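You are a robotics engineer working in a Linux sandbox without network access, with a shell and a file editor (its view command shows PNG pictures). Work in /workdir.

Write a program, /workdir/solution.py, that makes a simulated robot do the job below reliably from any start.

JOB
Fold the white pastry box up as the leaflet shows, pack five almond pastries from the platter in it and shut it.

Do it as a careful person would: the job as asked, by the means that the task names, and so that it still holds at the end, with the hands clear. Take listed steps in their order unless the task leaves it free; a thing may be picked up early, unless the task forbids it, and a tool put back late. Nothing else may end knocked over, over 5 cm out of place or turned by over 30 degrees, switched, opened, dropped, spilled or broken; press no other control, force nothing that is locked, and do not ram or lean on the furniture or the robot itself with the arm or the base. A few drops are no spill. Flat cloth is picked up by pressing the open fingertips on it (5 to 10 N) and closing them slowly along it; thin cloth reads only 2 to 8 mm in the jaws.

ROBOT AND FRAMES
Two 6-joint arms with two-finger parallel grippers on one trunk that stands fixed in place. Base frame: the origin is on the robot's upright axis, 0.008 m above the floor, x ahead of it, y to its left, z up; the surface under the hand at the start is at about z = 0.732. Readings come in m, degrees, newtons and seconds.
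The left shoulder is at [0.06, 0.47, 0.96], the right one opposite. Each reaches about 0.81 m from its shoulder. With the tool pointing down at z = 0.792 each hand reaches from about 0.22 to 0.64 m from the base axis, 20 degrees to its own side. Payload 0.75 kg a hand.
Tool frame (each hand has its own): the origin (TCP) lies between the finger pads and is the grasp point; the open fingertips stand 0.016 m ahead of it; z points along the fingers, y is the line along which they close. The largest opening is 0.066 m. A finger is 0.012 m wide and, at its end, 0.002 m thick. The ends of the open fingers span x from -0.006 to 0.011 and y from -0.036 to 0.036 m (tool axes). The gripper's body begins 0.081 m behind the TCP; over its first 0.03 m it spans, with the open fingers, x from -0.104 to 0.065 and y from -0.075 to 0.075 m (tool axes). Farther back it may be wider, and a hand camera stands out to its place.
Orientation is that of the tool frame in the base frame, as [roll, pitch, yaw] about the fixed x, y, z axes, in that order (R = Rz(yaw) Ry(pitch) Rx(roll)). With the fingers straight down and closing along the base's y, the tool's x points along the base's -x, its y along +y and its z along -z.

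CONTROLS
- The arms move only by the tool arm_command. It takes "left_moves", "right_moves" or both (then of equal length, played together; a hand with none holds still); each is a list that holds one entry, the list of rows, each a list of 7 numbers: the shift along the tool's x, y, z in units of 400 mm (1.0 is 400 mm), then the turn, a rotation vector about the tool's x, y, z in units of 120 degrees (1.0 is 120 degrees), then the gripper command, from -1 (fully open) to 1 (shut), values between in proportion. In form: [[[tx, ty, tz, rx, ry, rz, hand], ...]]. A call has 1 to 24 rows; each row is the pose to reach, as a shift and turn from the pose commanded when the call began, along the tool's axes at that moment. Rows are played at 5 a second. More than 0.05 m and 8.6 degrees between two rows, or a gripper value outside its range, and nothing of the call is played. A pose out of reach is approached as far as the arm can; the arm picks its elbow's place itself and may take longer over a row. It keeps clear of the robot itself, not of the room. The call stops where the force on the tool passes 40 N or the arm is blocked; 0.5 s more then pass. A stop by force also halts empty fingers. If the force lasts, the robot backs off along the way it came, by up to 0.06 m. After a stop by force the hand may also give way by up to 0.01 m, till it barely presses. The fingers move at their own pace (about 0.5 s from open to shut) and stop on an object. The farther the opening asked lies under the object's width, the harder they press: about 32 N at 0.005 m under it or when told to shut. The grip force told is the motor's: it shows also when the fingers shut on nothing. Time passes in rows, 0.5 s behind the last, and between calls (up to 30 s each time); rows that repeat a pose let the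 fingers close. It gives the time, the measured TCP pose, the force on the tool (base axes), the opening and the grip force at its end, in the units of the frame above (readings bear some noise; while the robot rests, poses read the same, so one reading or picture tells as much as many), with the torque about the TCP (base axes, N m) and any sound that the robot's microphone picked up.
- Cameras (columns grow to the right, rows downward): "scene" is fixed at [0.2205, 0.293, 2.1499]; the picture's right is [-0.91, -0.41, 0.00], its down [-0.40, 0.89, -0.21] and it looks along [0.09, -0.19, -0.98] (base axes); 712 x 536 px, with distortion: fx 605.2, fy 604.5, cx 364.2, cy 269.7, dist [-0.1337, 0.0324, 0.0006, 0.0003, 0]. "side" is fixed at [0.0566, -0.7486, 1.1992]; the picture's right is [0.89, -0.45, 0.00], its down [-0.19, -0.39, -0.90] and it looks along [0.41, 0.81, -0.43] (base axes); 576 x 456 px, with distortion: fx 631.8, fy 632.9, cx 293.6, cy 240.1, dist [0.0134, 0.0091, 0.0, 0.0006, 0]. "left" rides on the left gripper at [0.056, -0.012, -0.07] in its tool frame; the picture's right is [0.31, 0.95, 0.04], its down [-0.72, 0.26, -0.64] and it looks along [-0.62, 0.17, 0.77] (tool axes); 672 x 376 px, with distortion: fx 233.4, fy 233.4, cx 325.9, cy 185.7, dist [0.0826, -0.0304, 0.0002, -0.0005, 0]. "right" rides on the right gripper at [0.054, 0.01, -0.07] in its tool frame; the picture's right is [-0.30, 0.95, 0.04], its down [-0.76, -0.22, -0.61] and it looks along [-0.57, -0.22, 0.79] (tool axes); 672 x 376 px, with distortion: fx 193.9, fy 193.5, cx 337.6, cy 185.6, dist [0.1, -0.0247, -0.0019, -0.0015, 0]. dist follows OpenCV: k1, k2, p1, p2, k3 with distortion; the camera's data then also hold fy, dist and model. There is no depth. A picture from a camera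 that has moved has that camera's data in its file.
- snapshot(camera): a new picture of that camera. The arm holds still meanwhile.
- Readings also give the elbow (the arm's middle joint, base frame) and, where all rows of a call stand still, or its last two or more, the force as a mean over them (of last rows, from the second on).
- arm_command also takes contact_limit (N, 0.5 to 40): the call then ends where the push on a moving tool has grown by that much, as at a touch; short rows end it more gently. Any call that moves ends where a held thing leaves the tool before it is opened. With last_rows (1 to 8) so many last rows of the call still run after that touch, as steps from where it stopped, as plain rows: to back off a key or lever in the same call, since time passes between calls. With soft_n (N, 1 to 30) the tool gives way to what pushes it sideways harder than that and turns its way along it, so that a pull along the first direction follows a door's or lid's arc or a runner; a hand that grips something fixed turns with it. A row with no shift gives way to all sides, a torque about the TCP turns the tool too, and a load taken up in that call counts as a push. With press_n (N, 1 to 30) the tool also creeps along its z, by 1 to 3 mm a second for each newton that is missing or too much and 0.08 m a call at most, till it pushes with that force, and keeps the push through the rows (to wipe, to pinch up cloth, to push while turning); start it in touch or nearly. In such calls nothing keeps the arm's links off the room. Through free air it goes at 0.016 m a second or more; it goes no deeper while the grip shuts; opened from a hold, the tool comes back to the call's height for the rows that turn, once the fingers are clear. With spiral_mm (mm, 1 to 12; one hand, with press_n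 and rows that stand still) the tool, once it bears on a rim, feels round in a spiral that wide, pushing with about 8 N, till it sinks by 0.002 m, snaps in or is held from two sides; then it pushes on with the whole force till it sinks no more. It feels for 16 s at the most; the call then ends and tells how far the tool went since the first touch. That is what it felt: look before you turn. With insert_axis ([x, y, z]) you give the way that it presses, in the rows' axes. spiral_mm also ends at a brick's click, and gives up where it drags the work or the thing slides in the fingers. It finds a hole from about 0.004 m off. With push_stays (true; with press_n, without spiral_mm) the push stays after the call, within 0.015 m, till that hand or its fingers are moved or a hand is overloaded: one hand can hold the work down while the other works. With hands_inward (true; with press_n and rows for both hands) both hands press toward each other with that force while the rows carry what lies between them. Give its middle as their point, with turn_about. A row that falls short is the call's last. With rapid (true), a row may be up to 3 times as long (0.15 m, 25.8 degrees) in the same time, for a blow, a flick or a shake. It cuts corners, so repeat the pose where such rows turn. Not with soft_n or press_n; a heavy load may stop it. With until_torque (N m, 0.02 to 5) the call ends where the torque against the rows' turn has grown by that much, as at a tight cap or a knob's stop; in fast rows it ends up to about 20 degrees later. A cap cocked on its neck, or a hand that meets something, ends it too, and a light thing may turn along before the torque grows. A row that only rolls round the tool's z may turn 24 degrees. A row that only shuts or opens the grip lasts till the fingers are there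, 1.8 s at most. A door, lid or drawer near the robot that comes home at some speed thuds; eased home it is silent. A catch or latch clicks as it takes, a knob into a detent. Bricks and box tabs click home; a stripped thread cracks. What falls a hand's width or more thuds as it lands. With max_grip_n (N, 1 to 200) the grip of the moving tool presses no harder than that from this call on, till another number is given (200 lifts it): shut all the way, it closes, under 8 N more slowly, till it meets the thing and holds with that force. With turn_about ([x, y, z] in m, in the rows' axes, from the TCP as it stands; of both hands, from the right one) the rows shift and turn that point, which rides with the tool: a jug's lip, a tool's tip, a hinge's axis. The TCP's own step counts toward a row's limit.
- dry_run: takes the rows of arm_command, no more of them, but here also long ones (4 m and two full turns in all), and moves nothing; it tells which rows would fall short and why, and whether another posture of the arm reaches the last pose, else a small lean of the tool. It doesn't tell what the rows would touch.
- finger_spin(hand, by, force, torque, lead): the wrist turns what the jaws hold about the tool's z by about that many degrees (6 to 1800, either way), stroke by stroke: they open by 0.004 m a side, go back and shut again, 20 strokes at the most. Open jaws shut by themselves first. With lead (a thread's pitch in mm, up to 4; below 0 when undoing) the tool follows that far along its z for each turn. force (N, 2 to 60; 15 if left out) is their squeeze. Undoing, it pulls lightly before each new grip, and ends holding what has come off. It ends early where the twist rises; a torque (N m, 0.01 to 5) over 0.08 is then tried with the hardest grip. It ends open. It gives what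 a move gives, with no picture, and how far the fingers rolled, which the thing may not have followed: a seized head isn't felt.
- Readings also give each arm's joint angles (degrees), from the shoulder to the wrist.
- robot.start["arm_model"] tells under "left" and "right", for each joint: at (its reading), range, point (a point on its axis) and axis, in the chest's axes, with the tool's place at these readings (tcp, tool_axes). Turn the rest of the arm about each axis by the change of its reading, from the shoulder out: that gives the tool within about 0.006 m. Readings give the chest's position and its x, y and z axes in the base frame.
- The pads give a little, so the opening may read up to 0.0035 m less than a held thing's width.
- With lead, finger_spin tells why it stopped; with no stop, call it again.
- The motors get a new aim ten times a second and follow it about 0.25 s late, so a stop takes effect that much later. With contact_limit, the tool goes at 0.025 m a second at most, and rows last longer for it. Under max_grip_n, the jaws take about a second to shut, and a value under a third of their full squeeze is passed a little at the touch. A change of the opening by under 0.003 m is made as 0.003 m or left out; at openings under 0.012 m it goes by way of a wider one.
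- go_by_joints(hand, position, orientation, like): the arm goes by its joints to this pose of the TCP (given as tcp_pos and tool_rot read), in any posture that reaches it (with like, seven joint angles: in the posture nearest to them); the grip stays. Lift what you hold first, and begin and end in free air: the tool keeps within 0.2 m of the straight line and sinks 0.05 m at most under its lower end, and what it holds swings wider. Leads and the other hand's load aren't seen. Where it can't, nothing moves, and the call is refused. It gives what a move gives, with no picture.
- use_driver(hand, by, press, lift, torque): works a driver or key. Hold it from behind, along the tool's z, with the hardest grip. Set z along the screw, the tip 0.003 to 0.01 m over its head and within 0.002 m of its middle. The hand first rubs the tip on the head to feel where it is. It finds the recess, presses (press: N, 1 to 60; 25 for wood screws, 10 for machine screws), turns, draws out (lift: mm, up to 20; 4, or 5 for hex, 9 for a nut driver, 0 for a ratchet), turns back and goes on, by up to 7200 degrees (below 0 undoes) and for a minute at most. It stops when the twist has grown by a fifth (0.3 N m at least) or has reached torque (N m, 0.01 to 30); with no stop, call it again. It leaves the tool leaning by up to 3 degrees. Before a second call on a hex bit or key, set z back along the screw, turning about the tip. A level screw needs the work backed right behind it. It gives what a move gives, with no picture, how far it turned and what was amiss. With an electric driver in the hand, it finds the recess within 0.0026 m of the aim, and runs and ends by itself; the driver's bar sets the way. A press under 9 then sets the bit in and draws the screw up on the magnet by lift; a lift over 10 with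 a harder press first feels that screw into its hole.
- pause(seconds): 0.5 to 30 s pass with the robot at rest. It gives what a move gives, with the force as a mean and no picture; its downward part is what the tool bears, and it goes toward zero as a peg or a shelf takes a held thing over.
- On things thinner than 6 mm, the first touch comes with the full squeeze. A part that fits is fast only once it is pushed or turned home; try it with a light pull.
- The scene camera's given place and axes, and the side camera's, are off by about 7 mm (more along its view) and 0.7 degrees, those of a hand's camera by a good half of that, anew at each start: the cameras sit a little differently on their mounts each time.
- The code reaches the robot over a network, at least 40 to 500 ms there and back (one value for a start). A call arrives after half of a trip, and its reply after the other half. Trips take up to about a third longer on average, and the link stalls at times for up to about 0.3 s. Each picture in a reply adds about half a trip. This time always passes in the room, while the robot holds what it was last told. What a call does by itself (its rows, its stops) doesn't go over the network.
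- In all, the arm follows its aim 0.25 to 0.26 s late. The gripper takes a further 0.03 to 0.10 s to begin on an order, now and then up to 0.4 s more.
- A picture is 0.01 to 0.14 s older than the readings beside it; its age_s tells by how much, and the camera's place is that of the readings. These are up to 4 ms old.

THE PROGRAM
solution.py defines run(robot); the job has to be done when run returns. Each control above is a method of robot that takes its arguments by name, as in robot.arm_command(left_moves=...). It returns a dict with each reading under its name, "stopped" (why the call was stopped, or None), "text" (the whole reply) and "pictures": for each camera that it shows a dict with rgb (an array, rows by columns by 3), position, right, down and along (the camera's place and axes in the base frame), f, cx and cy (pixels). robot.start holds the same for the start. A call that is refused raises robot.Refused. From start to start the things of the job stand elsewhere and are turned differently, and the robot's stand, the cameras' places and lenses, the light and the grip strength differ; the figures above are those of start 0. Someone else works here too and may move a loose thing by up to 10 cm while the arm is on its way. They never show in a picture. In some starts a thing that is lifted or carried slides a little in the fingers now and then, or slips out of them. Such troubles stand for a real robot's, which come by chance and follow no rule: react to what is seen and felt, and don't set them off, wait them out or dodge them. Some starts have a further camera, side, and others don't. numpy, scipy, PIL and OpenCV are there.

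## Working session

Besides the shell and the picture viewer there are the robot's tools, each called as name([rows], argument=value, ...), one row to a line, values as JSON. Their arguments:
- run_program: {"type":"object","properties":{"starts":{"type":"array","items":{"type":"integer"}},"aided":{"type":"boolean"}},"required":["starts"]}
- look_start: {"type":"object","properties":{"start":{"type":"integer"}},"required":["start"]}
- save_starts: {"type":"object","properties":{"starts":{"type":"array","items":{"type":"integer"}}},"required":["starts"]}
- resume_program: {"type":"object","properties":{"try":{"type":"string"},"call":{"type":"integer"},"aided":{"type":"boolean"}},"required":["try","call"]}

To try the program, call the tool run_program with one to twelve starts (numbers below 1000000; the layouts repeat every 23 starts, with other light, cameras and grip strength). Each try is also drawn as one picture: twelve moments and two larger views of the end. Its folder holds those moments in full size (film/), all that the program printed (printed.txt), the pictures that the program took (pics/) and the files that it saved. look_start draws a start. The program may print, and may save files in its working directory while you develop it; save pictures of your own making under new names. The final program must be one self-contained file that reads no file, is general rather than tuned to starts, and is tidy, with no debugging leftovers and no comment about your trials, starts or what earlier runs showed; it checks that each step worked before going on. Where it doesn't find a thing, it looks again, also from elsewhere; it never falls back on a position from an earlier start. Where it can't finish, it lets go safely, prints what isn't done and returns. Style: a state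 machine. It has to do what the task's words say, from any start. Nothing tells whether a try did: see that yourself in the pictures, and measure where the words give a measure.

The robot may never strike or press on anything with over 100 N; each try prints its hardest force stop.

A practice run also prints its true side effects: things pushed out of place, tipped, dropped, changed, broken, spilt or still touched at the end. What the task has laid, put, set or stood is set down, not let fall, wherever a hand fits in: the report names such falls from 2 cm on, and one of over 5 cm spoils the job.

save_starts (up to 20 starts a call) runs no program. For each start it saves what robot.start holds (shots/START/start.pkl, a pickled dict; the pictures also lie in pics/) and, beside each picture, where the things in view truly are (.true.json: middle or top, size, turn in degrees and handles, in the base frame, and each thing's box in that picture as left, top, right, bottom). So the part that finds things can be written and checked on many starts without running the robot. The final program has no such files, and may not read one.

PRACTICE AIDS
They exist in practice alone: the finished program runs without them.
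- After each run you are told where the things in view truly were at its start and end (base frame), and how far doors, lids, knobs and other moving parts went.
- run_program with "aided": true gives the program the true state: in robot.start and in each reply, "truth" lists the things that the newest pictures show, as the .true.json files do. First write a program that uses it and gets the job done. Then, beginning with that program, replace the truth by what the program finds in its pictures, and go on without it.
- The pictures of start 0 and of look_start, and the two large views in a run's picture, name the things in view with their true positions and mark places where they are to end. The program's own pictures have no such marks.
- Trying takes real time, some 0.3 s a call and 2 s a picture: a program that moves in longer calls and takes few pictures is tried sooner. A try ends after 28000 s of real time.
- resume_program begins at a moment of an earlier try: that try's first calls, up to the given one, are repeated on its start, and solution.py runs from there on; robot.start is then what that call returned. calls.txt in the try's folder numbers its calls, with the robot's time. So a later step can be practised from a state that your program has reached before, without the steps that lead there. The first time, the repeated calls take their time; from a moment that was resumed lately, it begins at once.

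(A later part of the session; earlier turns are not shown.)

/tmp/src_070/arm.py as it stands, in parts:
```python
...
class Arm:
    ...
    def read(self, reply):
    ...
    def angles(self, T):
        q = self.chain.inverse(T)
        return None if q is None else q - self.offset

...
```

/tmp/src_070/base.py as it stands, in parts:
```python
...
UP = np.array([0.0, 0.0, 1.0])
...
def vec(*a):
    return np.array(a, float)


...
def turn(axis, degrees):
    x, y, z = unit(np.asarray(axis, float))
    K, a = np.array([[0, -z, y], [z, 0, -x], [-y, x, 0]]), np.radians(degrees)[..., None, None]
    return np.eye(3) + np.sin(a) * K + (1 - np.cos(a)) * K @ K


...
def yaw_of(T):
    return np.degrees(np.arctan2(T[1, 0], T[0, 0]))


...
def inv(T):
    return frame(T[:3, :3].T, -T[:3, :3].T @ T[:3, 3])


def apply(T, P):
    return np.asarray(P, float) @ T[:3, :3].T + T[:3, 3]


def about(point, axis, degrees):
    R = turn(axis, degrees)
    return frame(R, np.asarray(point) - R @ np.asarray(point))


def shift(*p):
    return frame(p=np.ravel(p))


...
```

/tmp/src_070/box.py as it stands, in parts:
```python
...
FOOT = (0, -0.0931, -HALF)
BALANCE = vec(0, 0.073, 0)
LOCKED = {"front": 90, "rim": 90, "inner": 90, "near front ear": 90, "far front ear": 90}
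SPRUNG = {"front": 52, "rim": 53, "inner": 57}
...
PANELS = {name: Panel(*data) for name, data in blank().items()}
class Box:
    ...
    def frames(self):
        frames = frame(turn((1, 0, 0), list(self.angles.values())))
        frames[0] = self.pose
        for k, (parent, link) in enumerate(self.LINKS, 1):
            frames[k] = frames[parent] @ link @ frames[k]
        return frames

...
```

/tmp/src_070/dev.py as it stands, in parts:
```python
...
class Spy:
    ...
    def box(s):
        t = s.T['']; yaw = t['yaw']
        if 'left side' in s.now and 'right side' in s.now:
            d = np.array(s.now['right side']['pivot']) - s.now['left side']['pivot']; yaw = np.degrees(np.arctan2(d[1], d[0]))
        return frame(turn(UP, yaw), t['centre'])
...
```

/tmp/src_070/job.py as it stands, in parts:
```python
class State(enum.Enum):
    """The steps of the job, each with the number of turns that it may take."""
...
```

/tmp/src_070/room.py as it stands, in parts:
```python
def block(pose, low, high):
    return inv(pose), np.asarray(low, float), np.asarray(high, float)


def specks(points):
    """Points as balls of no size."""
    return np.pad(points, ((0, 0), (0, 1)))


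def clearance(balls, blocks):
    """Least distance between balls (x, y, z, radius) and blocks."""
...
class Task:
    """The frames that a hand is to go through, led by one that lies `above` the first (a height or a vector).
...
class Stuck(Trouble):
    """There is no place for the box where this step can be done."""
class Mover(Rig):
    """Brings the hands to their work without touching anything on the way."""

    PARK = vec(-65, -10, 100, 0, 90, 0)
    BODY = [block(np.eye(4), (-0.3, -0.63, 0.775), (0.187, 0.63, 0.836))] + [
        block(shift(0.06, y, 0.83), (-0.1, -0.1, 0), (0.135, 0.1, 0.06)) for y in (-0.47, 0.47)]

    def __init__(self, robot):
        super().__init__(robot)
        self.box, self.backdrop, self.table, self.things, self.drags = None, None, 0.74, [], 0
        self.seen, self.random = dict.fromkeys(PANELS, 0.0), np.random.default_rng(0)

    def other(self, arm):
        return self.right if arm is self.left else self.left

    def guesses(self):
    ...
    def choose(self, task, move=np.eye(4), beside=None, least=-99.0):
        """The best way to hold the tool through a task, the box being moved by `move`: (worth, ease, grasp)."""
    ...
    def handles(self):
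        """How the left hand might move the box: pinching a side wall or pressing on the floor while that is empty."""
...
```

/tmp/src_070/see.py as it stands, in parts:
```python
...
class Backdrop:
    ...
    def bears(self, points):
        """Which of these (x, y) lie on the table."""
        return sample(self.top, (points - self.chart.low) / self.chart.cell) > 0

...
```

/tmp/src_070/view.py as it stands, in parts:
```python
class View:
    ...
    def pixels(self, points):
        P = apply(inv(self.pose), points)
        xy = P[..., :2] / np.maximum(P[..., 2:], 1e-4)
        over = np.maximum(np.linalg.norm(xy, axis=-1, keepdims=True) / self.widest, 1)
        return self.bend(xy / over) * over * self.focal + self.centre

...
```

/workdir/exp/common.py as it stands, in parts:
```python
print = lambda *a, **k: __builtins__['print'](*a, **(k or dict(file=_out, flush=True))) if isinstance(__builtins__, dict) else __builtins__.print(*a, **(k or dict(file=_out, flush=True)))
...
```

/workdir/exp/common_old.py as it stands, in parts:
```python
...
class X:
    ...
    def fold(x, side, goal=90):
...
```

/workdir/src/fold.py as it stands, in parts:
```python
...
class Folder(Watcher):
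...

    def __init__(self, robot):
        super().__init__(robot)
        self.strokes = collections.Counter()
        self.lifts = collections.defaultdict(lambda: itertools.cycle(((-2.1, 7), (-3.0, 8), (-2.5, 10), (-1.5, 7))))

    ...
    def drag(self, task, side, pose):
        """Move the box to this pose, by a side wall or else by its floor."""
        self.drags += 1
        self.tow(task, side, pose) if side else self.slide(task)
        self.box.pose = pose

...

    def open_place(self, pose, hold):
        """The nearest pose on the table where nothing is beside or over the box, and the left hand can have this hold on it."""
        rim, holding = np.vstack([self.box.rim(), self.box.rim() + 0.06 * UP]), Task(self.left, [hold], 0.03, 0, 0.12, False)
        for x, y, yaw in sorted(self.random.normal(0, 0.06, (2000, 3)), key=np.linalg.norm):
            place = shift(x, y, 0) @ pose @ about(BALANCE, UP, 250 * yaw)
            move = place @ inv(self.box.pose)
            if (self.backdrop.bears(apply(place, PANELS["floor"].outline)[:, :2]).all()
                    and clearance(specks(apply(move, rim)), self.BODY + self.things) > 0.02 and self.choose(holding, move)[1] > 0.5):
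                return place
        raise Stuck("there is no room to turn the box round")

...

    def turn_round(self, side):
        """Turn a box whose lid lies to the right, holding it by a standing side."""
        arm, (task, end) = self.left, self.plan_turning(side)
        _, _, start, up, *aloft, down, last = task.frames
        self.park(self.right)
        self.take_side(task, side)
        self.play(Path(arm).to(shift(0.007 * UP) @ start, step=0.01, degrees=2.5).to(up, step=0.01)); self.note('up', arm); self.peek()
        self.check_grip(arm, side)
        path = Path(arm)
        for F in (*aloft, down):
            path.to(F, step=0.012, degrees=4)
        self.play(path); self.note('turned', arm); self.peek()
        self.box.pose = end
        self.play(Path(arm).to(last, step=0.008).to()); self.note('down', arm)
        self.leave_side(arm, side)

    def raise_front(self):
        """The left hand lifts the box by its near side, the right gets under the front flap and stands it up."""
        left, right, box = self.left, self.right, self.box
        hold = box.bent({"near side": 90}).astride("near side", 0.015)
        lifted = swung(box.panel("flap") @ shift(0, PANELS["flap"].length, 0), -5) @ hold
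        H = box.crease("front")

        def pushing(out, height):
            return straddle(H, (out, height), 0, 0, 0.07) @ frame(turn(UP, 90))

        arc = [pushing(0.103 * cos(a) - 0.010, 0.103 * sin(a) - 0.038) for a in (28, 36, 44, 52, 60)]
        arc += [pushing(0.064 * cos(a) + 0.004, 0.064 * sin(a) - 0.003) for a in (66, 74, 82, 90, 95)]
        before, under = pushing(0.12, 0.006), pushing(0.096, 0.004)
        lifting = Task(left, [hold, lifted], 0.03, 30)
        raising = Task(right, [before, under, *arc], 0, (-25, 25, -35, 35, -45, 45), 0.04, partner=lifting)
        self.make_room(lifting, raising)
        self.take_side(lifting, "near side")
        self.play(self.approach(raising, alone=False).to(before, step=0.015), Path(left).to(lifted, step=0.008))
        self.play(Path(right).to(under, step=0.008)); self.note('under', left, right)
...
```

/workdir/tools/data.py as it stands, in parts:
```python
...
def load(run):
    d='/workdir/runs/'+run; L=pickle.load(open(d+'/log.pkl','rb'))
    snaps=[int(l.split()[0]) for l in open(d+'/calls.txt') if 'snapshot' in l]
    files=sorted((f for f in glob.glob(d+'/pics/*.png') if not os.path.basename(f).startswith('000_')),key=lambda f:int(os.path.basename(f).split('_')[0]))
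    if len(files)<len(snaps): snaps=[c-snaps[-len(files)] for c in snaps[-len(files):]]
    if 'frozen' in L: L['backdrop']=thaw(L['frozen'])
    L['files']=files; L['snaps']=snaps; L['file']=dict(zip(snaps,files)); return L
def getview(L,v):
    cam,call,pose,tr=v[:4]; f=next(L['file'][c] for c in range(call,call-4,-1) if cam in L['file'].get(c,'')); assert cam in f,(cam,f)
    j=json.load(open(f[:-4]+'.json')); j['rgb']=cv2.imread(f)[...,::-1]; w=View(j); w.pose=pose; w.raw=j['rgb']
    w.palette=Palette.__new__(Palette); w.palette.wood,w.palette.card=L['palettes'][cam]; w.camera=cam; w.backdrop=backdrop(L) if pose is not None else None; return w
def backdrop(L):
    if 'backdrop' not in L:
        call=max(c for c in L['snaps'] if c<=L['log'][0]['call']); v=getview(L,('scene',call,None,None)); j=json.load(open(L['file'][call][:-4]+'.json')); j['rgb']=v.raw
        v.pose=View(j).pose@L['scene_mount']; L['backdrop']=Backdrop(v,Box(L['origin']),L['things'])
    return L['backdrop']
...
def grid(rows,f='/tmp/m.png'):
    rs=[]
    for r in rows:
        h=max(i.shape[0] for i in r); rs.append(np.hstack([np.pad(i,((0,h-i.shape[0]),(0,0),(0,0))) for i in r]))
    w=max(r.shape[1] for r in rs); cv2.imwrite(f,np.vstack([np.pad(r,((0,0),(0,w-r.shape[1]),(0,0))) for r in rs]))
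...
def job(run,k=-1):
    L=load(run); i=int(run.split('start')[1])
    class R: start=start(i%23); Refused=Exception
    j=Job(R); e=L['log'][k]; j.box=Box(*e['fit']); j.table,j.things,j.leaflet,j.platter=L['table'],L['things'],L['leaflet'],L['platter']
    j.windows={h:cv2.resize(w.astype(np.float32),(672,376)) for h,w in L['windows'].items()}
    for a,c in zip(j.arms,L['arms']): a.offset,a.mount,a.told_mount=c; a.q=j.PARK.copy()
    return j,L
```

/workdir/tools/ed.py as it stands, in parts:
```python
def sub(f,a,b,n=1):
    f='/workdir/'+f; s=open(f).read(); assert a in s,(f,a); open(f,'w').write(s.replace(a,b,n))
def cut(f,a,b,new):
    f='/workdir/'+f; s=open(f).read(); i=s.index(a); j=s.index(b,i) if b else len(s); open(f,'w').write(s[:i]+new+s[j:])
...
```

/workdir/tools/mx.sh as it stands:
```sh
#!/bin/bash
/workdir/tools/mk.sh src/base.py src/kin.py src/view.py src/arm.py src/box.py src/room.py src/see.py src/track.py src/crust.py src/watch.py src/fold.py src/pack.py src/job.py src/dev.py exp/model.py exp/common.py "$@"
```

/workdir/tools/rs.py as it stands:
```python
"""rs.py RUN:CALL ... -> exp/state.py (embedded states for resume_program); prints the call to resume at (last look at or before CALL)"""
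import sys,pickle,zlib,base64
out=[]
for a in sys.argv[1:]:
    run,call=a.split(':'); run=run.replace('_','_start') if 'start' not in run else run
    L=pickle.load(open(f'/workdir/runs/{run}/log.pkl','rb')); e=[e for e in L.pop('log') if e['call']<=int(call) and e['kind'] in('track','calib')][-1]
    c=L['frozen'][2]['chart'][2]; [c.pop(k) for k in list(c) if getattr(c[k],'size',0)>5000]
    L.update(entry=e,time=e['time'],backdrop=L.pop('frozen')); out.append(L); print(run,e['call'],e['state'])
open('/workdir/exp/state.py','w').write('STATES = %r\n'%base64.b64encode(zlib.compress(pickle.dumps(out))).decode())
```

```bash
cd /workdir && cp -r src /tmp/src_072 && python3 - <<'EOF'
exec(open('tools/ed.py').read())
cut('src/fold.py','    def open_place(self','    def raise_front(self','''    def turn_round(self, side):
        """Tow a box whose lid lies to the right half a turn round; its flat parts may pass under the robot's deck."""
        here, hold = self.box.pose, next(hold for hold, name in self.handles() if name == side)
        rim, feet = self.box.rim()[::3], apply(here, 1.3 * PANELS["floor"].outline)
        parts = ((rim, self.things + [self.TRUNK]), (rim[rim[:, 2] > self.table + 0.012], self.BODY))

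        def moves(way, x):
            yaws = np.linspace(0, (15 + 200 * x[-1] - yaw_of(here)) % (360 * way), 17)
            shifts = [np.interp(range(17), (0, 8, 16), stops) for stops in x[:6].reshape(2, 3)]
            return [np.eye(4)] + [shift(a, b, 0) @ about(here[:3, 3], UP, yaw) for a, b, yaw in zip(*shifts, yaws)]

        def towing(moves):
            return Task(self.left, [move @ hold for move in moves], 0.03, 20, 0.05, False)

        def worth(moves, least):
            room = min(clearance(specks(np.vstack([apply(move, points) for move in moves[1:]])), blocks) for points, blocks in parts)
            worth = min(1, room / 0.05) - 20 * (1 - self.backdrop.bears(np.vstack([apply(move, feet) for move in moves[1:]])[:, :2]).mean())
            return worth + min(0, self.choose(towing(moves), least=0)[1] - 0.6) if worth > least else worth

        options = []
        for way in (-1, 1):
            best, middle = -999, np.zeros(7)
            for scale in np.geomspace(0.08, 0.01, 400):
                x = np.clip(self.random.normal(middle, scale), -0.2, 0.2) * np.r_[[1] * 6, 0.5]
                gain = worth(moves(way, x), best) - np.linalg.norm(x)
                best, middle = (gain, x) if gain > best else (best, middle)
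            options.append((best + np.linalg.norm(middle), moves(way, middle)))
        best, way = max(options, key=lambda option: option[0])
        P('turning', [round(o[0], 2) for o in options], [I([*mm((M @ here)[:2, 3]), yaw_of(M @ here)]) for M in way[1::4]])
        if best < 0.1:
            raise Stuck("there is no room to turn the box round")
        self.drag(towing(way), side, way[-1] @ here)

''')
sub('src/room.py','''    def __init__(self, robot):
        super().__init__(robot)
        self.box, self.backdrop''','''    TRUNK = block(np.eye(4), (-0.3, -0.1, 0), (0.1, 0.1, 0.8))

    def __init__(self, robot):
        super().__init__(robot)
        self.box, self.backdrop''')
sub('src/room.py','for y in (-0.47, 0.47)]\n\n    TRUNK','for y in (-0.47, 0.47)]\n    TRUNK')
sub('src/box.py','BALANCE = vec(0, 0.073, 0)\n','')
EOF
grep -n BALANCE src/*.py; cat tools/lib.py | head -20; cat > /tmp/t1.py <<'EOF'
exec(open('/workdir/tools/data.py').read())
import time
P=print
def I(x): return ','.join(str(int(round(v))) for v in x)
def mm(x): return (np.asarray(x) * 1000).round(1)
rows=[]
for run in ('071_start43','071_start66'):
    L=load(run); k=[i for i,e in enumerate(L['log']) if e['kind']=='track' and e['misfit']<.08][-1]
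    j,L=job(run,k); j.backdrop=L['backdrop']; got=[]
    j.drag=lambda *a: got.append(a)
    t=time.time(); side=max(j.box.standing_sides,key=j.box.angles.get); j.turn_round(side); print(side,time.time()-t, j.table, j.choose(got[0][0])[:2])
    task=got[0][0]; v=getview(L,L['log'][k]['views'][0]); im=v.raw[...,::-1].copy()
    for n,F in enumerate(task.frames[2::2]):
        M=F@inv(task.frames[1]); 
        for p in v.pixels(apply(M,j.box.rim())): cv2.circle(im,tuple(p.astype(int)),1,(255-28*n,0,28*n),-1)
    rows.append(im)
grid([rows])
EOF
OMP_NUM_THREADS=1 python3 /tmp/t1.py
```

```text
import pickle,sys,os
for f in ['base','kin','view','arm','box','room','see','track','crust','watch','fold','pack','job']: exec(open(f'/workdir/src/{f}.py').read())
np.set_printoptions(precision=4, suppress=True, linewidth=160)
def start(i): return pickle.load(open(f'/workdir/shots/{i}/start.pkl','rb'))
def chains(s): return {h:Chain(s['arm_model'][h],frame(np.array(s['chest axes']).T,s['chest position'])) for h in HANDS}
def readT(o,h): return frame(Rotation.from_euler('xyz', o[h + '_tool_rot'], degrees=True).as_matrix(), o[h + '_tcp_pos']) @ shift(0, 0, TIP)
def readq(o,h): return np.array(o[h+'_joint angles'])[Chain.USED]
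import json,glob
def truth(i):
    T={}
    for f in sorted(glob.glob(f'/workdir/shots/{i}/pics/*.true.json')):
        d=json.load(open(f)); d=d if isinstance(d,list) else d['things']
        for t in d: T[(t['name'],tuple(t.get('centre',t.get('top',[0]))))]=t
    return list(T.values())
BOXES=pickle.load(open('/workdir/tools/boxes.pkl','rb'))
turning [np.float64(0.28), np.float64(-0.67)] ['394,411,-157', '389,420,155', '384,428,108', '397,345,60', '411,262,13']
near side 4.214615345001221 0.7477914040010307 (np.float64(0.9668770815655514), 1.0)Traceback (most recent call last):
  File "/tmp/t1.py", line 11, in <module>
    t=time.time(); side=max(j.box.standing_sides,key=j.box.angles.get); j.turn_round(side); print(side,time.time()-t, j.table, j.choose(got[0][0])[:2])
                        ~~~^^^^^^^^^^^^^^^^^^^^^^^^^^^^^^^^^^^^^^^^^^^
ValueError: max() iterable argument is empty
```

View /tmp/m.png

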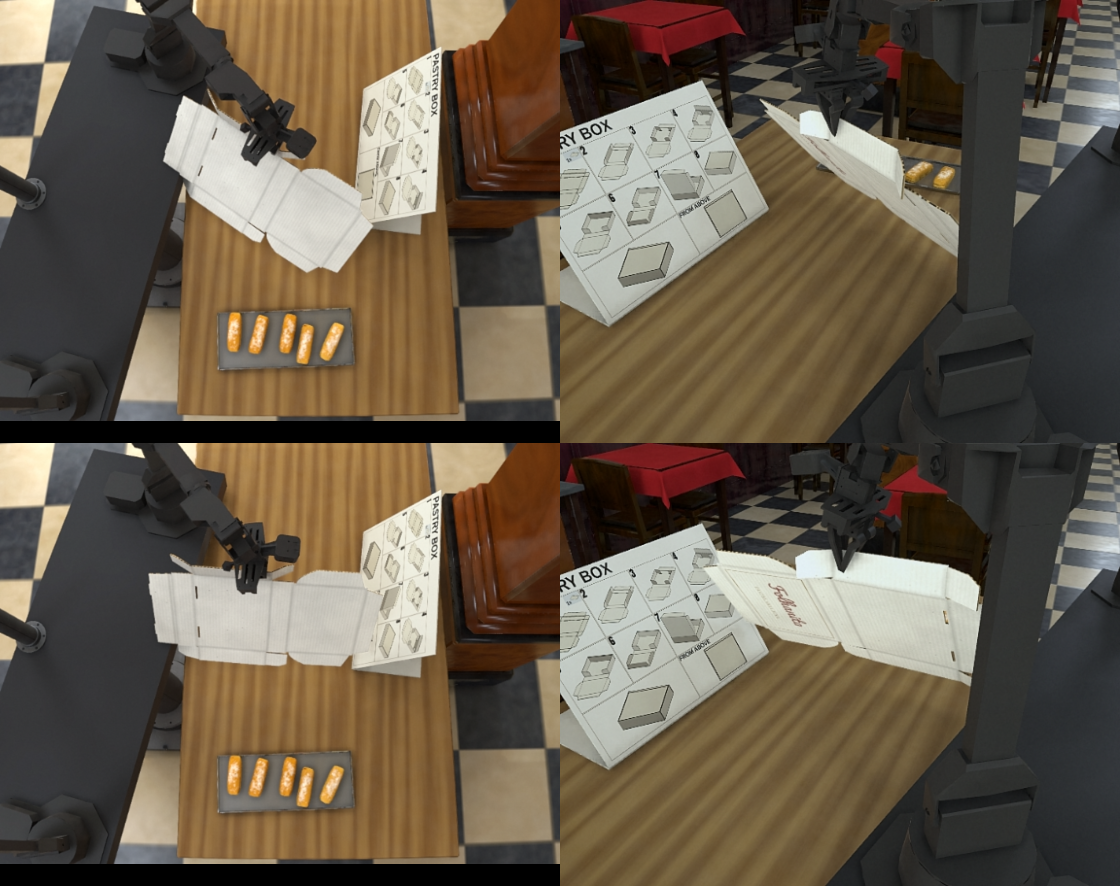

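```bash
cd /workdir && sed -i "s/and e\['misfit'\]<.08\]\[-1\]/and e['misfit']<.08 and e['strokes']][0]/" /tmp/t1.py && sed -i "s/    task=got\[0\]\[0\]; v=/    print({k:round(a) for k,a in j.box.angles.items() if abs(a)>3}); Ms=[F@inv(got[0][0].frames[1]) for F in got[0][0].frames[2:]]; R=j.box.rim(); print([[round(1000*clearance(specks(apply(M,p)),b)) for M in Ms[::2]] for p,b in ((R,j.things),(R,[j.TRUNK]),(R[R[:,2]>j.table+.012],j.BODY))])\n    task=got[0][0]; v=/" /tmp/t1.py && OMP_NUM_THREADS=1 python3 /tmp/t1.py
```

```text
turning [np.float64(0.28), np.float64(-0.67)] ['394,411,-157', '389,420,155', '384,428,108', '397,345,60', '411,262,13']
near side 4.087050437927246 0.7477914040010307 (np.float64(0.9668770815655514), 1.0)
{'near side': 88, 'near front ear': -31, 'near back ear': -31, 'far side': 18, 'far back ear': -5}
[[11, 75, 43, 19, 30, 26, 18, 37, 68], [238, 141, 67, 75, 110, 167, 219, 252, 201], [16, 46, 15, 14, 30, 53, 21, 22, 56]]
turning [np.float64(0.48), np.float64(-0.73)] ['370,284,-157', '375,365,157', '380,447,111', '399,352,65', '419,256,19']
near side 2.9568638801574707 0.7480495919195329 (np.float64(0.9668871291913549), 1.0)
{'near side': 91, 'near front ear': -40, 'near back ear': -38, 'far side': 4}
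[[66, 100, 61, 31, 29, 30, 14, 26, 47], [159, 123, 52, 58, 121, 162, 209, 234, 219], [245, 290, 255, 195, 121, 64, 30, 25, 51]]
```

View /tmp/m.png

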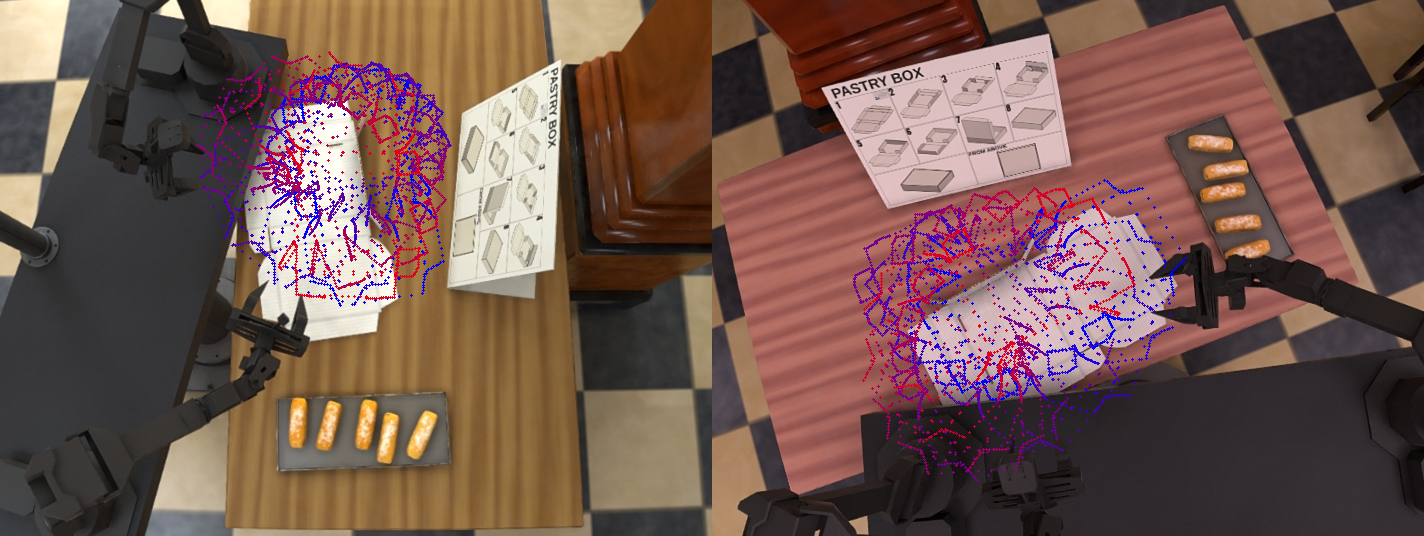

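```bash
cd /workdir && python3 - <<'EOF'
exec(open('tools/ed.py').read())
cut('src/fold.py','    def turn_round(self','    def raise_front(self','''    def turn_round(self, side):
        """Tow a box whose lid lies to the right half a turn round; its flat parts may pass under the robot's deck."""
        here, hold = self.box.pose, next(hold for hold, name in self.handles() if name == side)
        rim, feet = self.box.rim(), apply(here, 1.3 * PANELS["floor"].outline)
        parts = ((rim, self.things + [self.TRUNK]), (rim[rim[:, 2] > self.table + 0.012], self.BODY))

        def moves(sense, x):
            yaws = np.linspace(0, (15 + 100 * x[-1] - yaw_of(here)) % (360 * sense), 16)
            shifts = [np.interp(range(16), (0, 5, 10, 15), stops) for stops in x[:-1].reshape(2, 4)]
            return [shift(a, b, 0) @ about(here[:3, 3], UP, yaw) for a, b, yaw in zip(*shifts, yaws)]

        def towing(way):
            return Task(self.left, [hold] + [move @ hold for move in way], 0.03, 20, 0.05, False)

        def spare(move):
            room = min(clearance(specks(apply(move, points)), blocks) for points, blocks in parts)
            return room - 0.05 * np.sum(~self.backdrop.bears(apply(move, feet)[:, :2]))

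        options = []
        for sense in (-1, 1):
            least, best = np.inf, np.zeros(9)
            for scale in np.geomspace(0.06, 0.006, 400):
                x = np.clip(self.random.normal(best, scale), -0.2, 0.2)
                way = moves(sense, x)
                cost = sum(max(0, 1 - spare(move) / 0.06) ** 3 for move in way) + x @ x
                if cost < least:
                    cost += max(0, 0.6 - self.choose(towing(way), least=0)[1])
                    least, best = (cost, x) if cost < least else (least, best)
            options.append((least, moves(sense, best)))
        _, way = min(options, key=lambda option: option[0])
        P('turning', [round(o[0], 2) for o in options], [I([*mm((M @ here)[:2, 3]), yaw_of(M @ here)]) for M in way[::5]], I([1000 * spare(M) for M in way]))
        if min(map(spare, way)) < 0.003:
            raise Stuck("there is no room to turn the box round")
        self.drag(towing(way), side, way[-1] @ here)

''')
EOF
OMP_NUM_THREADS=1 python3 /tmp/t1.py; grep -n "turn_round" runs/071_start66/out.txt; cat > exp/turn.py <<'EOF'
def main(x):
    while x.state is State.SIDES and x.turns[x.state] < 3 and x.turn():
        x.turns[x.state] += 1
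EOF
```

```text
turning [np.float64(2.64), np.float64(31.98)] ['402,317,-157', '396,366,138', '390,312,74', '429,269,9'] 23,39,51,29,18,16,17,25,43,36,28,23,22,32,40,56
near side 5.730596303939819 0.7477914040010307 (np.float64(0.9668770815655514), 1.0)
{'near side': 88, 'near front ear': -31, 'near back ear': -31, 'far side': 18, 'far back ear': -5}
[[23, 72, 36, 17, 43, 28, 28, 40], [204, 137, 47, 33, 49, 136, 211, 241], [23, 51, 18, 19, 54, 32, 22, 51]]
turning [np.float64(1.03), np.float64(37.45)] ['372,358,-157', '370,415,147', '375,367,90', '419,221,34'] 39,91,96,75,53,50,39,36,41,54,52,35,26,24,27,32
near side 5.374711990356445 0.7480495919195329 (np.float64(0.9668871291913549), 1.0)
{'near side': 91, 'near front ear': -40, 'near back ear': -38, 'far side': 4}
[[39, 96, 62, 39, 41, 52, 26, 29], [193, 125, 53, 53, 65, 117, 155, 180], [247, 288, 253, 194, 120, 57, 28, 27]]
18:133 t237 >> turn_round near side
```

```bash
cd /workdir && python3 tools/rs.py 071_43:133 071_66:133 && tools/mx.sh exp/state.py exp/turn.py
```

```text
071_start43 133 SIDES
071_start66 133 SIDES
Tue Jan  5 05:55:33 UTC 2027
```

resume_program(try="071_start43", call=133)

```text
start 43: the program ran to its end; ended at 423 s after 45 calls; force stops 0; side effects: none; picture: runs/073_start43/film.png
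truly, at the start (base frame, m): white pastry box middle [0.322, 0.291, 0.751], turned -157.0 degrees; almond pastry middle [0.56, -0.183, 0.766], turned -86.0 degrees; white pastry box inside top [0.323, 0.289, 0.753], turned -157.0 degrees; almond pastry middle [0.676, -0.175, 0.766], turned -102.0 degrees; almond pastry middle [0.485, -0.204, 0.766], turned -91.0 degrees; almond pastry middle [0.61, -0.198, 0.766], turned 93.0 degrees; almond pastry middle [0.422, -0.214, 0.766], turned -78.0 degrees; white pastry box right back ear middle [0.242, 0.131, 0.751], turned to 0.0 degrees (shut 90.0, open 0.0); white pastry box right lid wing middle [0.295, 0.029, 0.751], turned to 0.0 degrees (shut 90.0, open 0.0); white pastry box back wall middle [0.367, 0.184, 0.751], turned to -0.0 degrees (shut 90.0, open 0.0); white pastry box lid middle [0.41, 0.082, 0.751], turned to 0.0 degrees (shut 90.0, open 0.0); white pastry box right side middle [0.197, 0.238, 0.751], turned to 0.0 degrees (shut 90.0, open 0.0); white pastry box lid flap middle [0.452, -0.017, 0.751], turned to 0.0 degrees (shut 90.0, open 0.0); white pastry box left lid wing middle [0.528, 0.128, 0.751], turned to 0.0 degrees (shut 90.0, open 0.0); white pastry box left back ear middle [0.492, 0.237, 0.751], turned to 0.0 degrees (shut 90.0, open 0.0); white pastry box right front ear middle [0.151, 0.346, 0.751], turned to -0.0 degrees (shut 90.0, open 0.0)
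truly, at the end (base frame, m): white pastry box middle [0.419, 0.256, 0.752], turned 4.0 degrees; almond pastry middle [0.56, -0.183, 0.766], turned -86.0 degrees; white pastry box inside top [0.419, 0.257, 0.753], turned 4.0 degrees; almond pastry middle [0.676, -0.175, 0.766], turned -102.0 degrees; almond pastry middle [0.485, -0.204, 0.766], turned -91.0 degrees; almond pastry middle [0.61, -0.198, 0.766], turned 93.0 degrees; almond pastry middle [0.422, -0.214, 0.766], turned -78.0 degrees; white pastry box left front ear middle [0.301, 0.134, 0.776], turned to -29.5 degrees (shut 90.0, open 0.0); white pastry box inner wall middle [0.43, 0.084, 0.752], turned to 0.0 degrees (shut 90.0, open 0.0); white pastry box wall top middle [0.428, 0.112, 0.752], turned to 0.3 degrees (shut 90.0, open 0.0); white pastry box front wall middle [0.426, 0.14, 0.752], turned to 0.1 degrees (shut 90.0, open 0.0); white pastry box left side middle [0.308, 0.249, 0.776], turned to 89.8 degrees (shut 90.0, open 0.0); white pastry box left back ear middle [0.287, 0.36, 0.776], turned to -29.4 degrees (shut 90.0, open 0.0); white pastry box right front ear middle [0.56, 0.147, 0.762], turned to 1.0 degrees (shut 90.0, open 0.0); white pastry box back wall middle [0.412, 0.372, 0.752], turned to -0.0 degrees (shut 90.0, open 0.0); white pastry box left lid wing middle [0.279, 0.478, 0.752], turned to 0.0 degrees (shut 90.0, open 0.0)
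truly, parts that move: white pastry box right back ear turns from 90 (shut) to 0 (open) degrees: 0 at the start, 0 to 54.9 on the way, 16.5 at the end; white pastry box right lid wing turns from 90 (shut) to 0 (open) degrees: 0 at the start, 0 to 0.8 on the way, 0.8 at the end; white pastry box back wall turns from 90 (shut) to 0 (open) degrees: -0 at the start, -0.8 to 0.3 on the way, -0 at the end; white pastry box lid turns from 90 (shut) to 0 (open) degrees: 0 at the start, 0 to 0.6 on the way, 0 at the end; white pastry box right side turns from 90 (shut) to 0 (open) degrees: 0 at the start, 0 to 52.3 on the way, 25.3 at the end; white pastry box lid flap turns from 90 (shut) to 0 (open) degrees: 0 at the start, 0 to 0 on the way, 0 at the end; white pastry box left lid wing turns from 90 (shut) to 0 (open) degrees: 0 at the start, 0 to 0 on the way, 0 at the end; white pastry box left back ear turns from 90 (shut) to 0 (open) degrees: 0 at the start, -29.4 to 0 on the way, -29.4 at the end
```

```bash
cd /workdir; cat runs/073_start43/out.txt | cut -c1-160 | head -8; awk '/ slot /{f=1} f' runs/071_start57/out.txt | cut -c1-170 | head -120
```

```text
  7 see m0.009 B315,306 -157
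  7 t306 >> turn_round near side
turning [np.float64(2.52), np.float64(32.22)] ['408,295,-157', '399,378,137', '392,282,71', '430,271,6'] 27,44,54,32,21,14,14,25,43,33,29,23,24,35,44,54
  7 t306 >> drag 430,271/6 near side
 15 towed l1,1,33 e1,-1,1 F-1,-2,10 g2/33  
 22 see m0.011 B429,269 6 fs=0 fbe=1
 22 t359 >> lift_ear far back ear
 25 caught l129,114,1 e0,1,1 F-2,2,14 g63/7  
561 slot 0 right gap 0.051 tilt [-18. -26.]  
561 t1216 >> move_pastry
561 hover 1 26,-277 80,-228 128,-193 190,-176 230,-118
564 at r192,-175,14 e1,0,0 F-12,-11,4 g51/0  
565 grip r193,-174,13 e2,1,2 F-8,-7,5 g30/3  
567 carried r-1,59,69 e-1,0,-1 F-10,-18,2 g30/2  
569 down r1,61,15 e1,2,2 F-8,-15,5 g30/2  
578 see m0.017 B374,62 5
583 pastries 1 27,-277 80,-227 129,-192 -4,60 231,-117
588 slot 1 right gap 0.051 tilt [ 0. 10.]  
588 t1267 >> move_pastry
588 hover 1 27,-277 80,-227 125,-190 -4,60 231,-117
591 at r127,-188,6 e2,2,0 F-4,-3,4 g50/0  
592 grip r128,-188,4 e3,1,-2 F5,6,1 g30/2  
595 carried r67,-20,68 e0,0,-2 F-6,-9,2 g30/2  
597 down r67,-19,7 e0,1,-2 F-12,-16,4 g30/2  
607 see m0.018 B374,61 5
613 pastries 1 26,-277 80,-227 65,-15 -4,60 230,-117
618 slot 2 right gap 0.051 tilt [0. 0.]  
618 t1322 >> move_pastry
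618 hover 1 26,-277 80,-227 65,-15 -4,60 230,-117
621 at r80,-227,6 e0,0,0 F-11,-7,4 g51/0  
622 grip r81,-226,5 e1,1,-1 F-7,-4,4 g29/5  
624 carried r22,-22,69 e0,-2,-1 F-11,-15,0 g29/4  
626 down r23,-19,5 e1,1,0 F-10,-12,4 g29/4  
635 see m0.018 B374,61 5
640 pastries 1 26,-278 22,-21 65,-14 -4,60 230,-116
644 slot 3 right gap 0.051 tilt [0. 0.]  
644 t1372 >> move_pastry
644 hover 1 27,-276 22,-21 65,-14 -4,60 230,-116
647 at r25,-277,5 e-2,-1,-1 F-4,-3,5 g50/0  
648 grip r25,-276,4 e-2,0,-2 F-5,-3,4 g28/6  
650 carried r-22,-21,68 e0,-1,-2 F-10,-16,0 g28/5  
652 down r-24,-21,4 e-2,-1,-2 F-10,-14,5 g28/5  
661 see m0.019 B374,61 5
666 pastries 1 -25,-24 23,-21 66,-15 -4,60 230,-117
666 t1411 >> move_platter
669 rim r-20,-300,2 e0,-1,0 F1,1,8 g36/0  
670 pinched r-19,-299,3 e0,0,0 F0,-1,6 g4/28  
671 slid r-52,-319,3 e2,0,0 F9,8,-3 g4/26  
680 see m0.018 B374,61 5
686 pastries 1 -24,-23 23,-21 66,-14 -3,60 199,-138
691 slot 4 right gap 0.051 tilt [-26. -10.]  
691 t1462 >> move_pastry
691 hover 1 -24,-23 23,-21 66,-14 -3,60 201,-145
694 at r201,-144,16 e-1,1,-1 F-17,-12,3 g51/0  
695 grip r204,-143,16 e2,1,3 F-5,-5,5 g27/3  
697 carried r-66,-20,68 e-1,0,-2 F-6,-17,0 g27/2  
   ! 699 stopped in row 6 (right hand): the held thing left the tool; the commanded pose is now the measured one
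700 down r-64,-18,24 e2,2,7 F-2,-6,3 g0/7  
709 see m0.028 B373,61 4
714 pastries 1 -36,-18 23,-21 67,-14 -3,60 -94,-15
720 slot 3 left gap 0.051 tilt [0. 0.]  
720 t1512 >> move_pastry
720 hover 1 -36,-16 23,-21 67,-14 -3,60 -94,-15
723 at l-36,-14,3 e0,2,-3 F-3,4,4 g50/0  
724 grip l-36,-15,3 e0,2,-3 F-4,6,2 g30/3  
726 carried l-22,-20,68 e0,0,-2 F-6,9,1 g30/3  
728 down l-22,-18,3 e0,2,-3 F-2,4,4 g30/2  
738 see m0.027 B374,61 5
744 pastries 1 -23,-21 22,-21 66,-15 -3,61 -95,-15
749 slot 4 right gap 0.045 tilt [0. 0.]  
749 t1561 >> move_pastry
749 hover 1 -23,-21 22,-21 66,-15 -3,61 -94,-14
   ! 752 stopped in row 9 (right hand): the force on the tool passed its limit at 48 N (the readings are from after the stop); the commanded pose is now the measured one
While packing the pastries: stopped in row 9 (right hand): the force on the tool passed its limit at 48 N (the readings are from after the stop); the commanded pose is no
761 see m0.040 B376,69 4 fbe=90
766 pastries 1 -23,-23 23,-22 66,-16 -4,60 -96,-16
771 slot 4 right gap 0.045 tilt [0. 0.]  
771 t1598 >> move_pastry
771 hover 1 -23,-23 23,-22 66,-16 -4,60 -96,-18
   ! 774 stopped in row 10 (right hand): the force on the tool passed its limit at 40 N (the readings are from after the stop); the commanded pose is now the measured one
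While packing the pastries: stopped in row 10 (right hand): the force on the tool passed its limit at 40 N (the readings are from after the stop); the commanded pose is n
783 see m0.030 B378,76 4
788 pastries 1 -22,-21 24,-22 67,-14 -4,59 -94,-16
793 slot 4 right gap 0.045 tilt [0. 0.]  
793 t1638 >> move_pastry
793 hover 1 -22,-21 24,-22 67,-14 -4,59 -93,-14
   ! 796 stopped in row 11 (right hand): the force on the tool passed its limit at 40 N (the readings are from after the stop); the commanded pose is now the measured one
While packing the pastries: stopped in row 11 (right hand): the force on the tool passed its limit at 40 N (the readings are from after the stop); the commanded pose is n
805 see m0.022 B383,87 3
810 pastries 1 -23,-23 23,-21 66,-16 -3,60 -95,-15
810 t1666 >> drag 368,66/4 near side
816 towed l-128,-60,29 e-1,3,-3 F1,1,4 g2/28  
826 see m0.029 B368,67 4
832 pastries 1 -23,-18 22,-18 66,-13 -1,63 -94,-9
838 slot 4 left gap 0.045 tilt [10. 10.]  
838 t1718 >> move_pastry
838 hover 1 -23,-18 22,-18 66,-13 -1,63 -95,-17
841 at l-89,-19,17 e4,-2,8 F5,-2,13 g44/0  
842 grip l-96,-17,20 e0,0,3 F6,-10,-3 g11/1  
While packing the pastries: the pastry is not between the fingers
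852 see m0.032 B354,66 4
857 pastries 1 -21,-23 26,-22 68,-17 -1,59 -93,-17
863 slot 4 left gap 0.045 tilt [10. 10.]  
863 t1766 >> move_pastry
863 hover 1 -21,-23 26,-22 68,-17 -1,59 -94,-16
866 at l-90,-17,15 e3,-1,5 F4,-1,11 g45/0  
867 grip l-95,-17,20 e0,-1,6 F3,-3,-2 g5/1  
While packing the pastries: the pastry is not between the fingers
877 see m0.033 B337,65 3
882 pastries 1 -19,-24 28,-21 70,-18 1,59 -92,-19
882 t1803 >> drag 346,70/5 far side
887 towed l121,-32,30 e-1,0,-2 F2,-3,3 g2/27  
897 see m0.032 B346,70 5
902 pastries 1 -19,-22 28,-23 69,-16 1,59 -94,-17
907 slot 4 right gap 0.045 tilt [10. 10.]  
907 t1850 >> move_pastry
907 hover 1 -19,-22 28,-23 69,-16 1,59 -95,-18
910 at r-89,-18,15 e4,0,5 F4,1,11 g44/0  
911 grip r-95,-18,18 e1,1,4 F7,13,-3 g13/2  
While packing the pastries: the pastry is not between the fingers
920 see m0.040 B335,69 4
925 pastries 1 -17,-23 29,-24 70,-18 2,58 -94,-19
925 t1886 >> drag 346,74/7 far side
930 towed l124,-30,29 e0,1,-3 F6,-7,5 g2/27  
939 see m0.030 B346,74 7 nw=89
944 pastries 1 -16,-22 29,-22 70,-17 2,60 -94,-17
949 slot 4 right gap 0.045 tilt [10. 10.]  
949 t1932 >> move_pastry
```

```bash
cd /workdir && cat src/pack.py
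```

```text
class Packer(Folder):
    """Moves the pastries into the box."""

    def __init__(self, robot):
        super().__init__(robot)
        self.pastries, self.pulled = [], np.zeros(3)

    def slots(self):
        """Places in the box, in the order of packing: one along the back wall and four side by side before it."""
        return [Pastry(self.box.pose @ frame(turn(UP, yaw), (u, v, HALF + Pastry.HEIGHT / 2)))
                for u, v, yaw in [(0, 0.058, 0)] + [(u, -0.02, 90) for u in np.linspace(0.066, -0.066, PASTRIES - 1)]]

    def plan_packing(self):
        """Tasks that stand for setting the pastries down."""
        first, far, *_, near = self.slots()
        return [Task(self.right, [F], 0.045, 30) for F in (first.hold(18), far.hold(0), near.hold(0))]

    def overhead_views(self):
        """One after another: the scene camera's view, and steep views of the box and of the platter from the right hand."""
        arm = self.right
        self.park(*self.arms)
        view = self.confirm()
        self.locate_platter(view)
        yield view
        for pose in (self.box.pose, self.platter[0]):
            for slope, heading in itertools.product((85, 70, 55), range(90, -270, -30)):
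                q = self.sighting(arm, pose[:3, 3], heading, slope, 0.25, 0)
                if q is not None and self.ease(arm, [q], OPEN, self.box.blocks(), True, self.aside(arm)) == 1:
                    self.travel(arm, q)
                    self.take(self.robot.pause(seconds=0.5))
                    yield self.look(arm.name)
                    break

    def find_pastries(self):
        found, middle = [], (self.box.pose[:3, 3] + self.platter[0][:3, 3]) / 2
        for view in self.overhead_views():
            expected = [pastry for pastry in self.pastries if not any(pastry.lies_at(other) for other in found)]
            found = Crust(view, self.box, self.platter, on_wood=view.posture is None).search(found, expected, middle)
            if len(found) == PASTRIES:
                break
        self.pastries = found

    def packed(self, pastry):
        """Whether the pastry lies in the box, clear of where the wings go."""
        u, v, _ = np.abs(apply(inv(self.box.pose), pastry.skin())).max(0)
        return u < 0.101 and v < 0.092

    def free_beside(self, pastry, others):
        """How far it is free on each side of the pastry, below 0 if its own place isn't. A wall counts as closer for its height."""
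        free = []
        for side in (-1, 1):
            points = apply(pastry.pose, np.outer(side * np.arange(0, 0.14, 0.001), (0, 1, 0)))
            clear = [np.cumprod(outside(other.pose, Pastry.HALF, points) > 0).sum() / 1000 - Pastry.WIDTH / 2 for other in others]
            wall = np.cumprod(np.abs(outside(self.box.pose @ shift(0, 0.05, 0), (0.112, 0.137), points)) > 0.003).sum() / 1000
            free.append(min([max(0, wall - Pastry.WIDTH / 2) / 3, *clear]))
        return vec(*free)

    @staticmethod
    def tilts(free):
        """The tilts of the closing line at which the lower finger's back keeps within the free room."""
        return [tilt for tilt in (0, 10, -10, 18, -18, 26, -26)
                if abs(tilt) <= 10 or 0.002 + 0.015 * np.tan(np.radians(abs(tilt) + 24)) < free[int(tilt < 0)]]

    def plan_transfer(self, arm, n, k):
        """The best task that takes pastry n to slot k: its worth, its ease and the task."""
        pastry, others, options = self.pastries[n], self.pastries[:n] + self.pastries[n + 1:], []
        free, level, best = self.free_beside(pastry, others), self.box.pose[2, 3] + 0.07, (-99.0, -99.0, None)
        by_rim = np.abs(outside(*self.platter, apply(pastry.pose, [(0, -0.024, 0), (0, 0.024, 0)]))) < 0.013
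        room = np.clip(free / 2, 0.002, 0.008 - 0.004 * by_rim)
        for slot in (Pastry(self.slots()[k].pose @ frame(turn(UP, yaw))) for yaw in (0, 180)):
            there = self.free_beside(slot, others)
            options += [(abs(first) / 60 + abs(first - last) / 90, first, slot.rolled(last - first))
                        for first in self.tilts(free) for last in self.tilts(there) if abs(first - last) <= 30 and min(there) > -0.008]
        for cost, tilt, slot in sorted(options, key=lambda option: option[0]):
            if best[0] < 0.9 - cost:
                pick, place = (thing.hold(tilt, 0.005 * by_rim.any()) for thing in (pastry, slot))
                over = [shift((level - F[2, 3]) * UP) @ F for F in (pick, place)]
                beside = shift(room[int(tilt < 0)] * abs(sin(tilt)) * UP) @ pick @ shift(0, (room[1] - room[0]) / 2, 0)
                task = Task(arm, [beside, pick, *over, place], Pastry.WIDTH + room.sum(), 40, -0.05 * pick[:3, 2])
                worth, ease, _ = self.choose(task, least=0)
                best = max(best, (worth - cost, ease, task), key=lambda option: option[0])
        return best

    def next_transfer(self):
        """The task, the pastry and the slot that come next, or None.

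        A slot beyond the right hand's reach is filled by the left, with a pastry that was laid in a later slot.
        """
        places = [next((k for k, slot in enumerate(self.slots()) if pastry.lies_at(slot)), PASTRIES) for pastry in self.pastries]

        def urgency(n):
            middle = self.pastries[n].pose[:3, 3]
            return np.abs(apply(inv(self.box.pose), middle)).max() < 0.11, np.linalg.norm(middle - self.right.chain.shoulder)

        for n in sorted(range(len(places)), key=urgency, reverse=True):
            for k in sorted(set(range(places[n])) - set(places)):
                _, ease, task = max((self.plan_transfer(arm, n, k) for arm in self.arms), key=lambda option: option[0])
                if ease > 0.2:
                    return task, n, k

    def pull_platter(self):
        """Draw the platter nearer, because what is left on it lies out of reach."""
        pose, half = self.platter
        if not any(outside(pose, half, pastry.pose[:3, 3]) < 0 for pastry in self.pastries) or np.linalg.norm(self.pulled) > 0.1:
            raise Trouble("no further pastry is in sight and in reach")
        points = apply(pose, [(*half * xy, 0) for xy in itertools.product(np.linspace(-1, 1, 25), repeat=2)])
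        for swing in (0, 20, -20, 40, -40):
            move = 0.04 * turn(UP, swing) @ unit((self.right.chain.shoulder - pose[:3, 3]) * (1, 1, 0))
            if self.backdrop.bears((points + move)[:, :2]).mean() > 0.85 and clearance(specks(points + move), self.box.blocks()) > 0.005:
                return self.move_platter(move)
        raise Trouble("there is no room to draw the platter nearer")

    def move_platter(self, move):
        """Pinch the platter's rim where that is nearest to the right shoulder, and slide it."""
        arm, (pose, half) = self.right, self.platter
        way = apply(inv(pose), arm.chain.shoulder)[:2] / half
        across = np.eye(3)[np.abs(way).argmax()]
        point = way / np.abs(way).max() * (half - np.where(across[:2], 0.002, 0.025))
        F = pose @ frame(tool_axes(-UP, across), (*point, -0.002))
        self.press(Task(arm, [F, shift(move) @ F], 0.036, 30), 3); self.note('rim', arm)
        self.play(Path(arm).to(gap=0, rows=5).to()); self.note('pinched', arm)
        self.check_grip(arm, "platter's rim", most=0.014)
        self.play(Path(arm).to(shift(move) @ F, step=0.005).to()); self.note('slid', arm)
        self.pulled = self.pulled + move
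        self.withdraw(arm, 0.024)

    def pack_one(self):
        """Bring a hand over the next pastry, look at it from there, and move it."""
        transfer = self.next_transfer()
        if transfer is None:
            return self.pull_platter()
        task, n, k = transfer
        self.play(self.approach(task, alone=False))
        found, seen = Crust(self.look(task.arm.name), self.box, self.platter).refit(self.pastries)
        self.pastries[n] = found[n]
        task = self.plan_transfer(task.arm, n, k)[2]
        if not seen[n] or task is None:
            raise Trouble("the pastry is not where it was")
        self.note(f'slot {k} {task.arm.name} gap {task.gap:.3f} tilt {np.degrees(np.arcsin([task.frames[2][2, 1], task.frames[-1][2, 1]])).round()}')
        self.move_pastry(task)
        self.pastries[n] = self.slots()[k]

    def move_pastry(self, task):
        """Take a pastry with a light grip, carry it low over the front wall and set it down."""
        arm, (_, beside, pick, high, over, place) = task.arm, task.frames
        self.play(self.approach(task, alone=False).to(beside @ shift(0, 0, -0.008), step=0.012).to(beside, rows=3).to()); self.note('at', arm)
        short = arm.tips[2, 3] - beside[2, 3]
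        for rise in short * (short > 0.004) + vec(0, 0.002, 0.004):
            self.play(Path(arm).to(gap=0).to(shift(rise * UP) @ pick, rows=4).to(rows=3), max_grip_n=4); self.note('grip', arm)
            if arm.gap < 0.0345:
                break
        self.check_grip(arm, "pastry", 0.018, 0.044)
        pick, high, over, place = (shift(rise * UP) @ F for F in (pick, high, over, place))
        self.play(Path(arm).to(high, step=0.015).to(over, step=0.03).to()); self.note('carried', arm)
        self.check_grip(arm, "pastry", 0.018, 0.044)
        try:
            self.confirm()
        except Trouble:
            self.set_down(arm, high, pick)
            raise
        self.set_down(arm, over, place)

    def set_down(self, arm, over, place):
        self.play(Path(arm).to(over, step=0.03).to(shift(0.008 * UP) @ place, step=0.012).to(place, rows=3).to()); self.note('down', arm)
        self.play(Path(arm).to(gap=arm.gap + 0.007).to(rows=3), max_grip_n=200)
        self.play(Path(arm).to(place @ shift(0, 0, -0.02), step=0.007).to(over, step=0.02))
```

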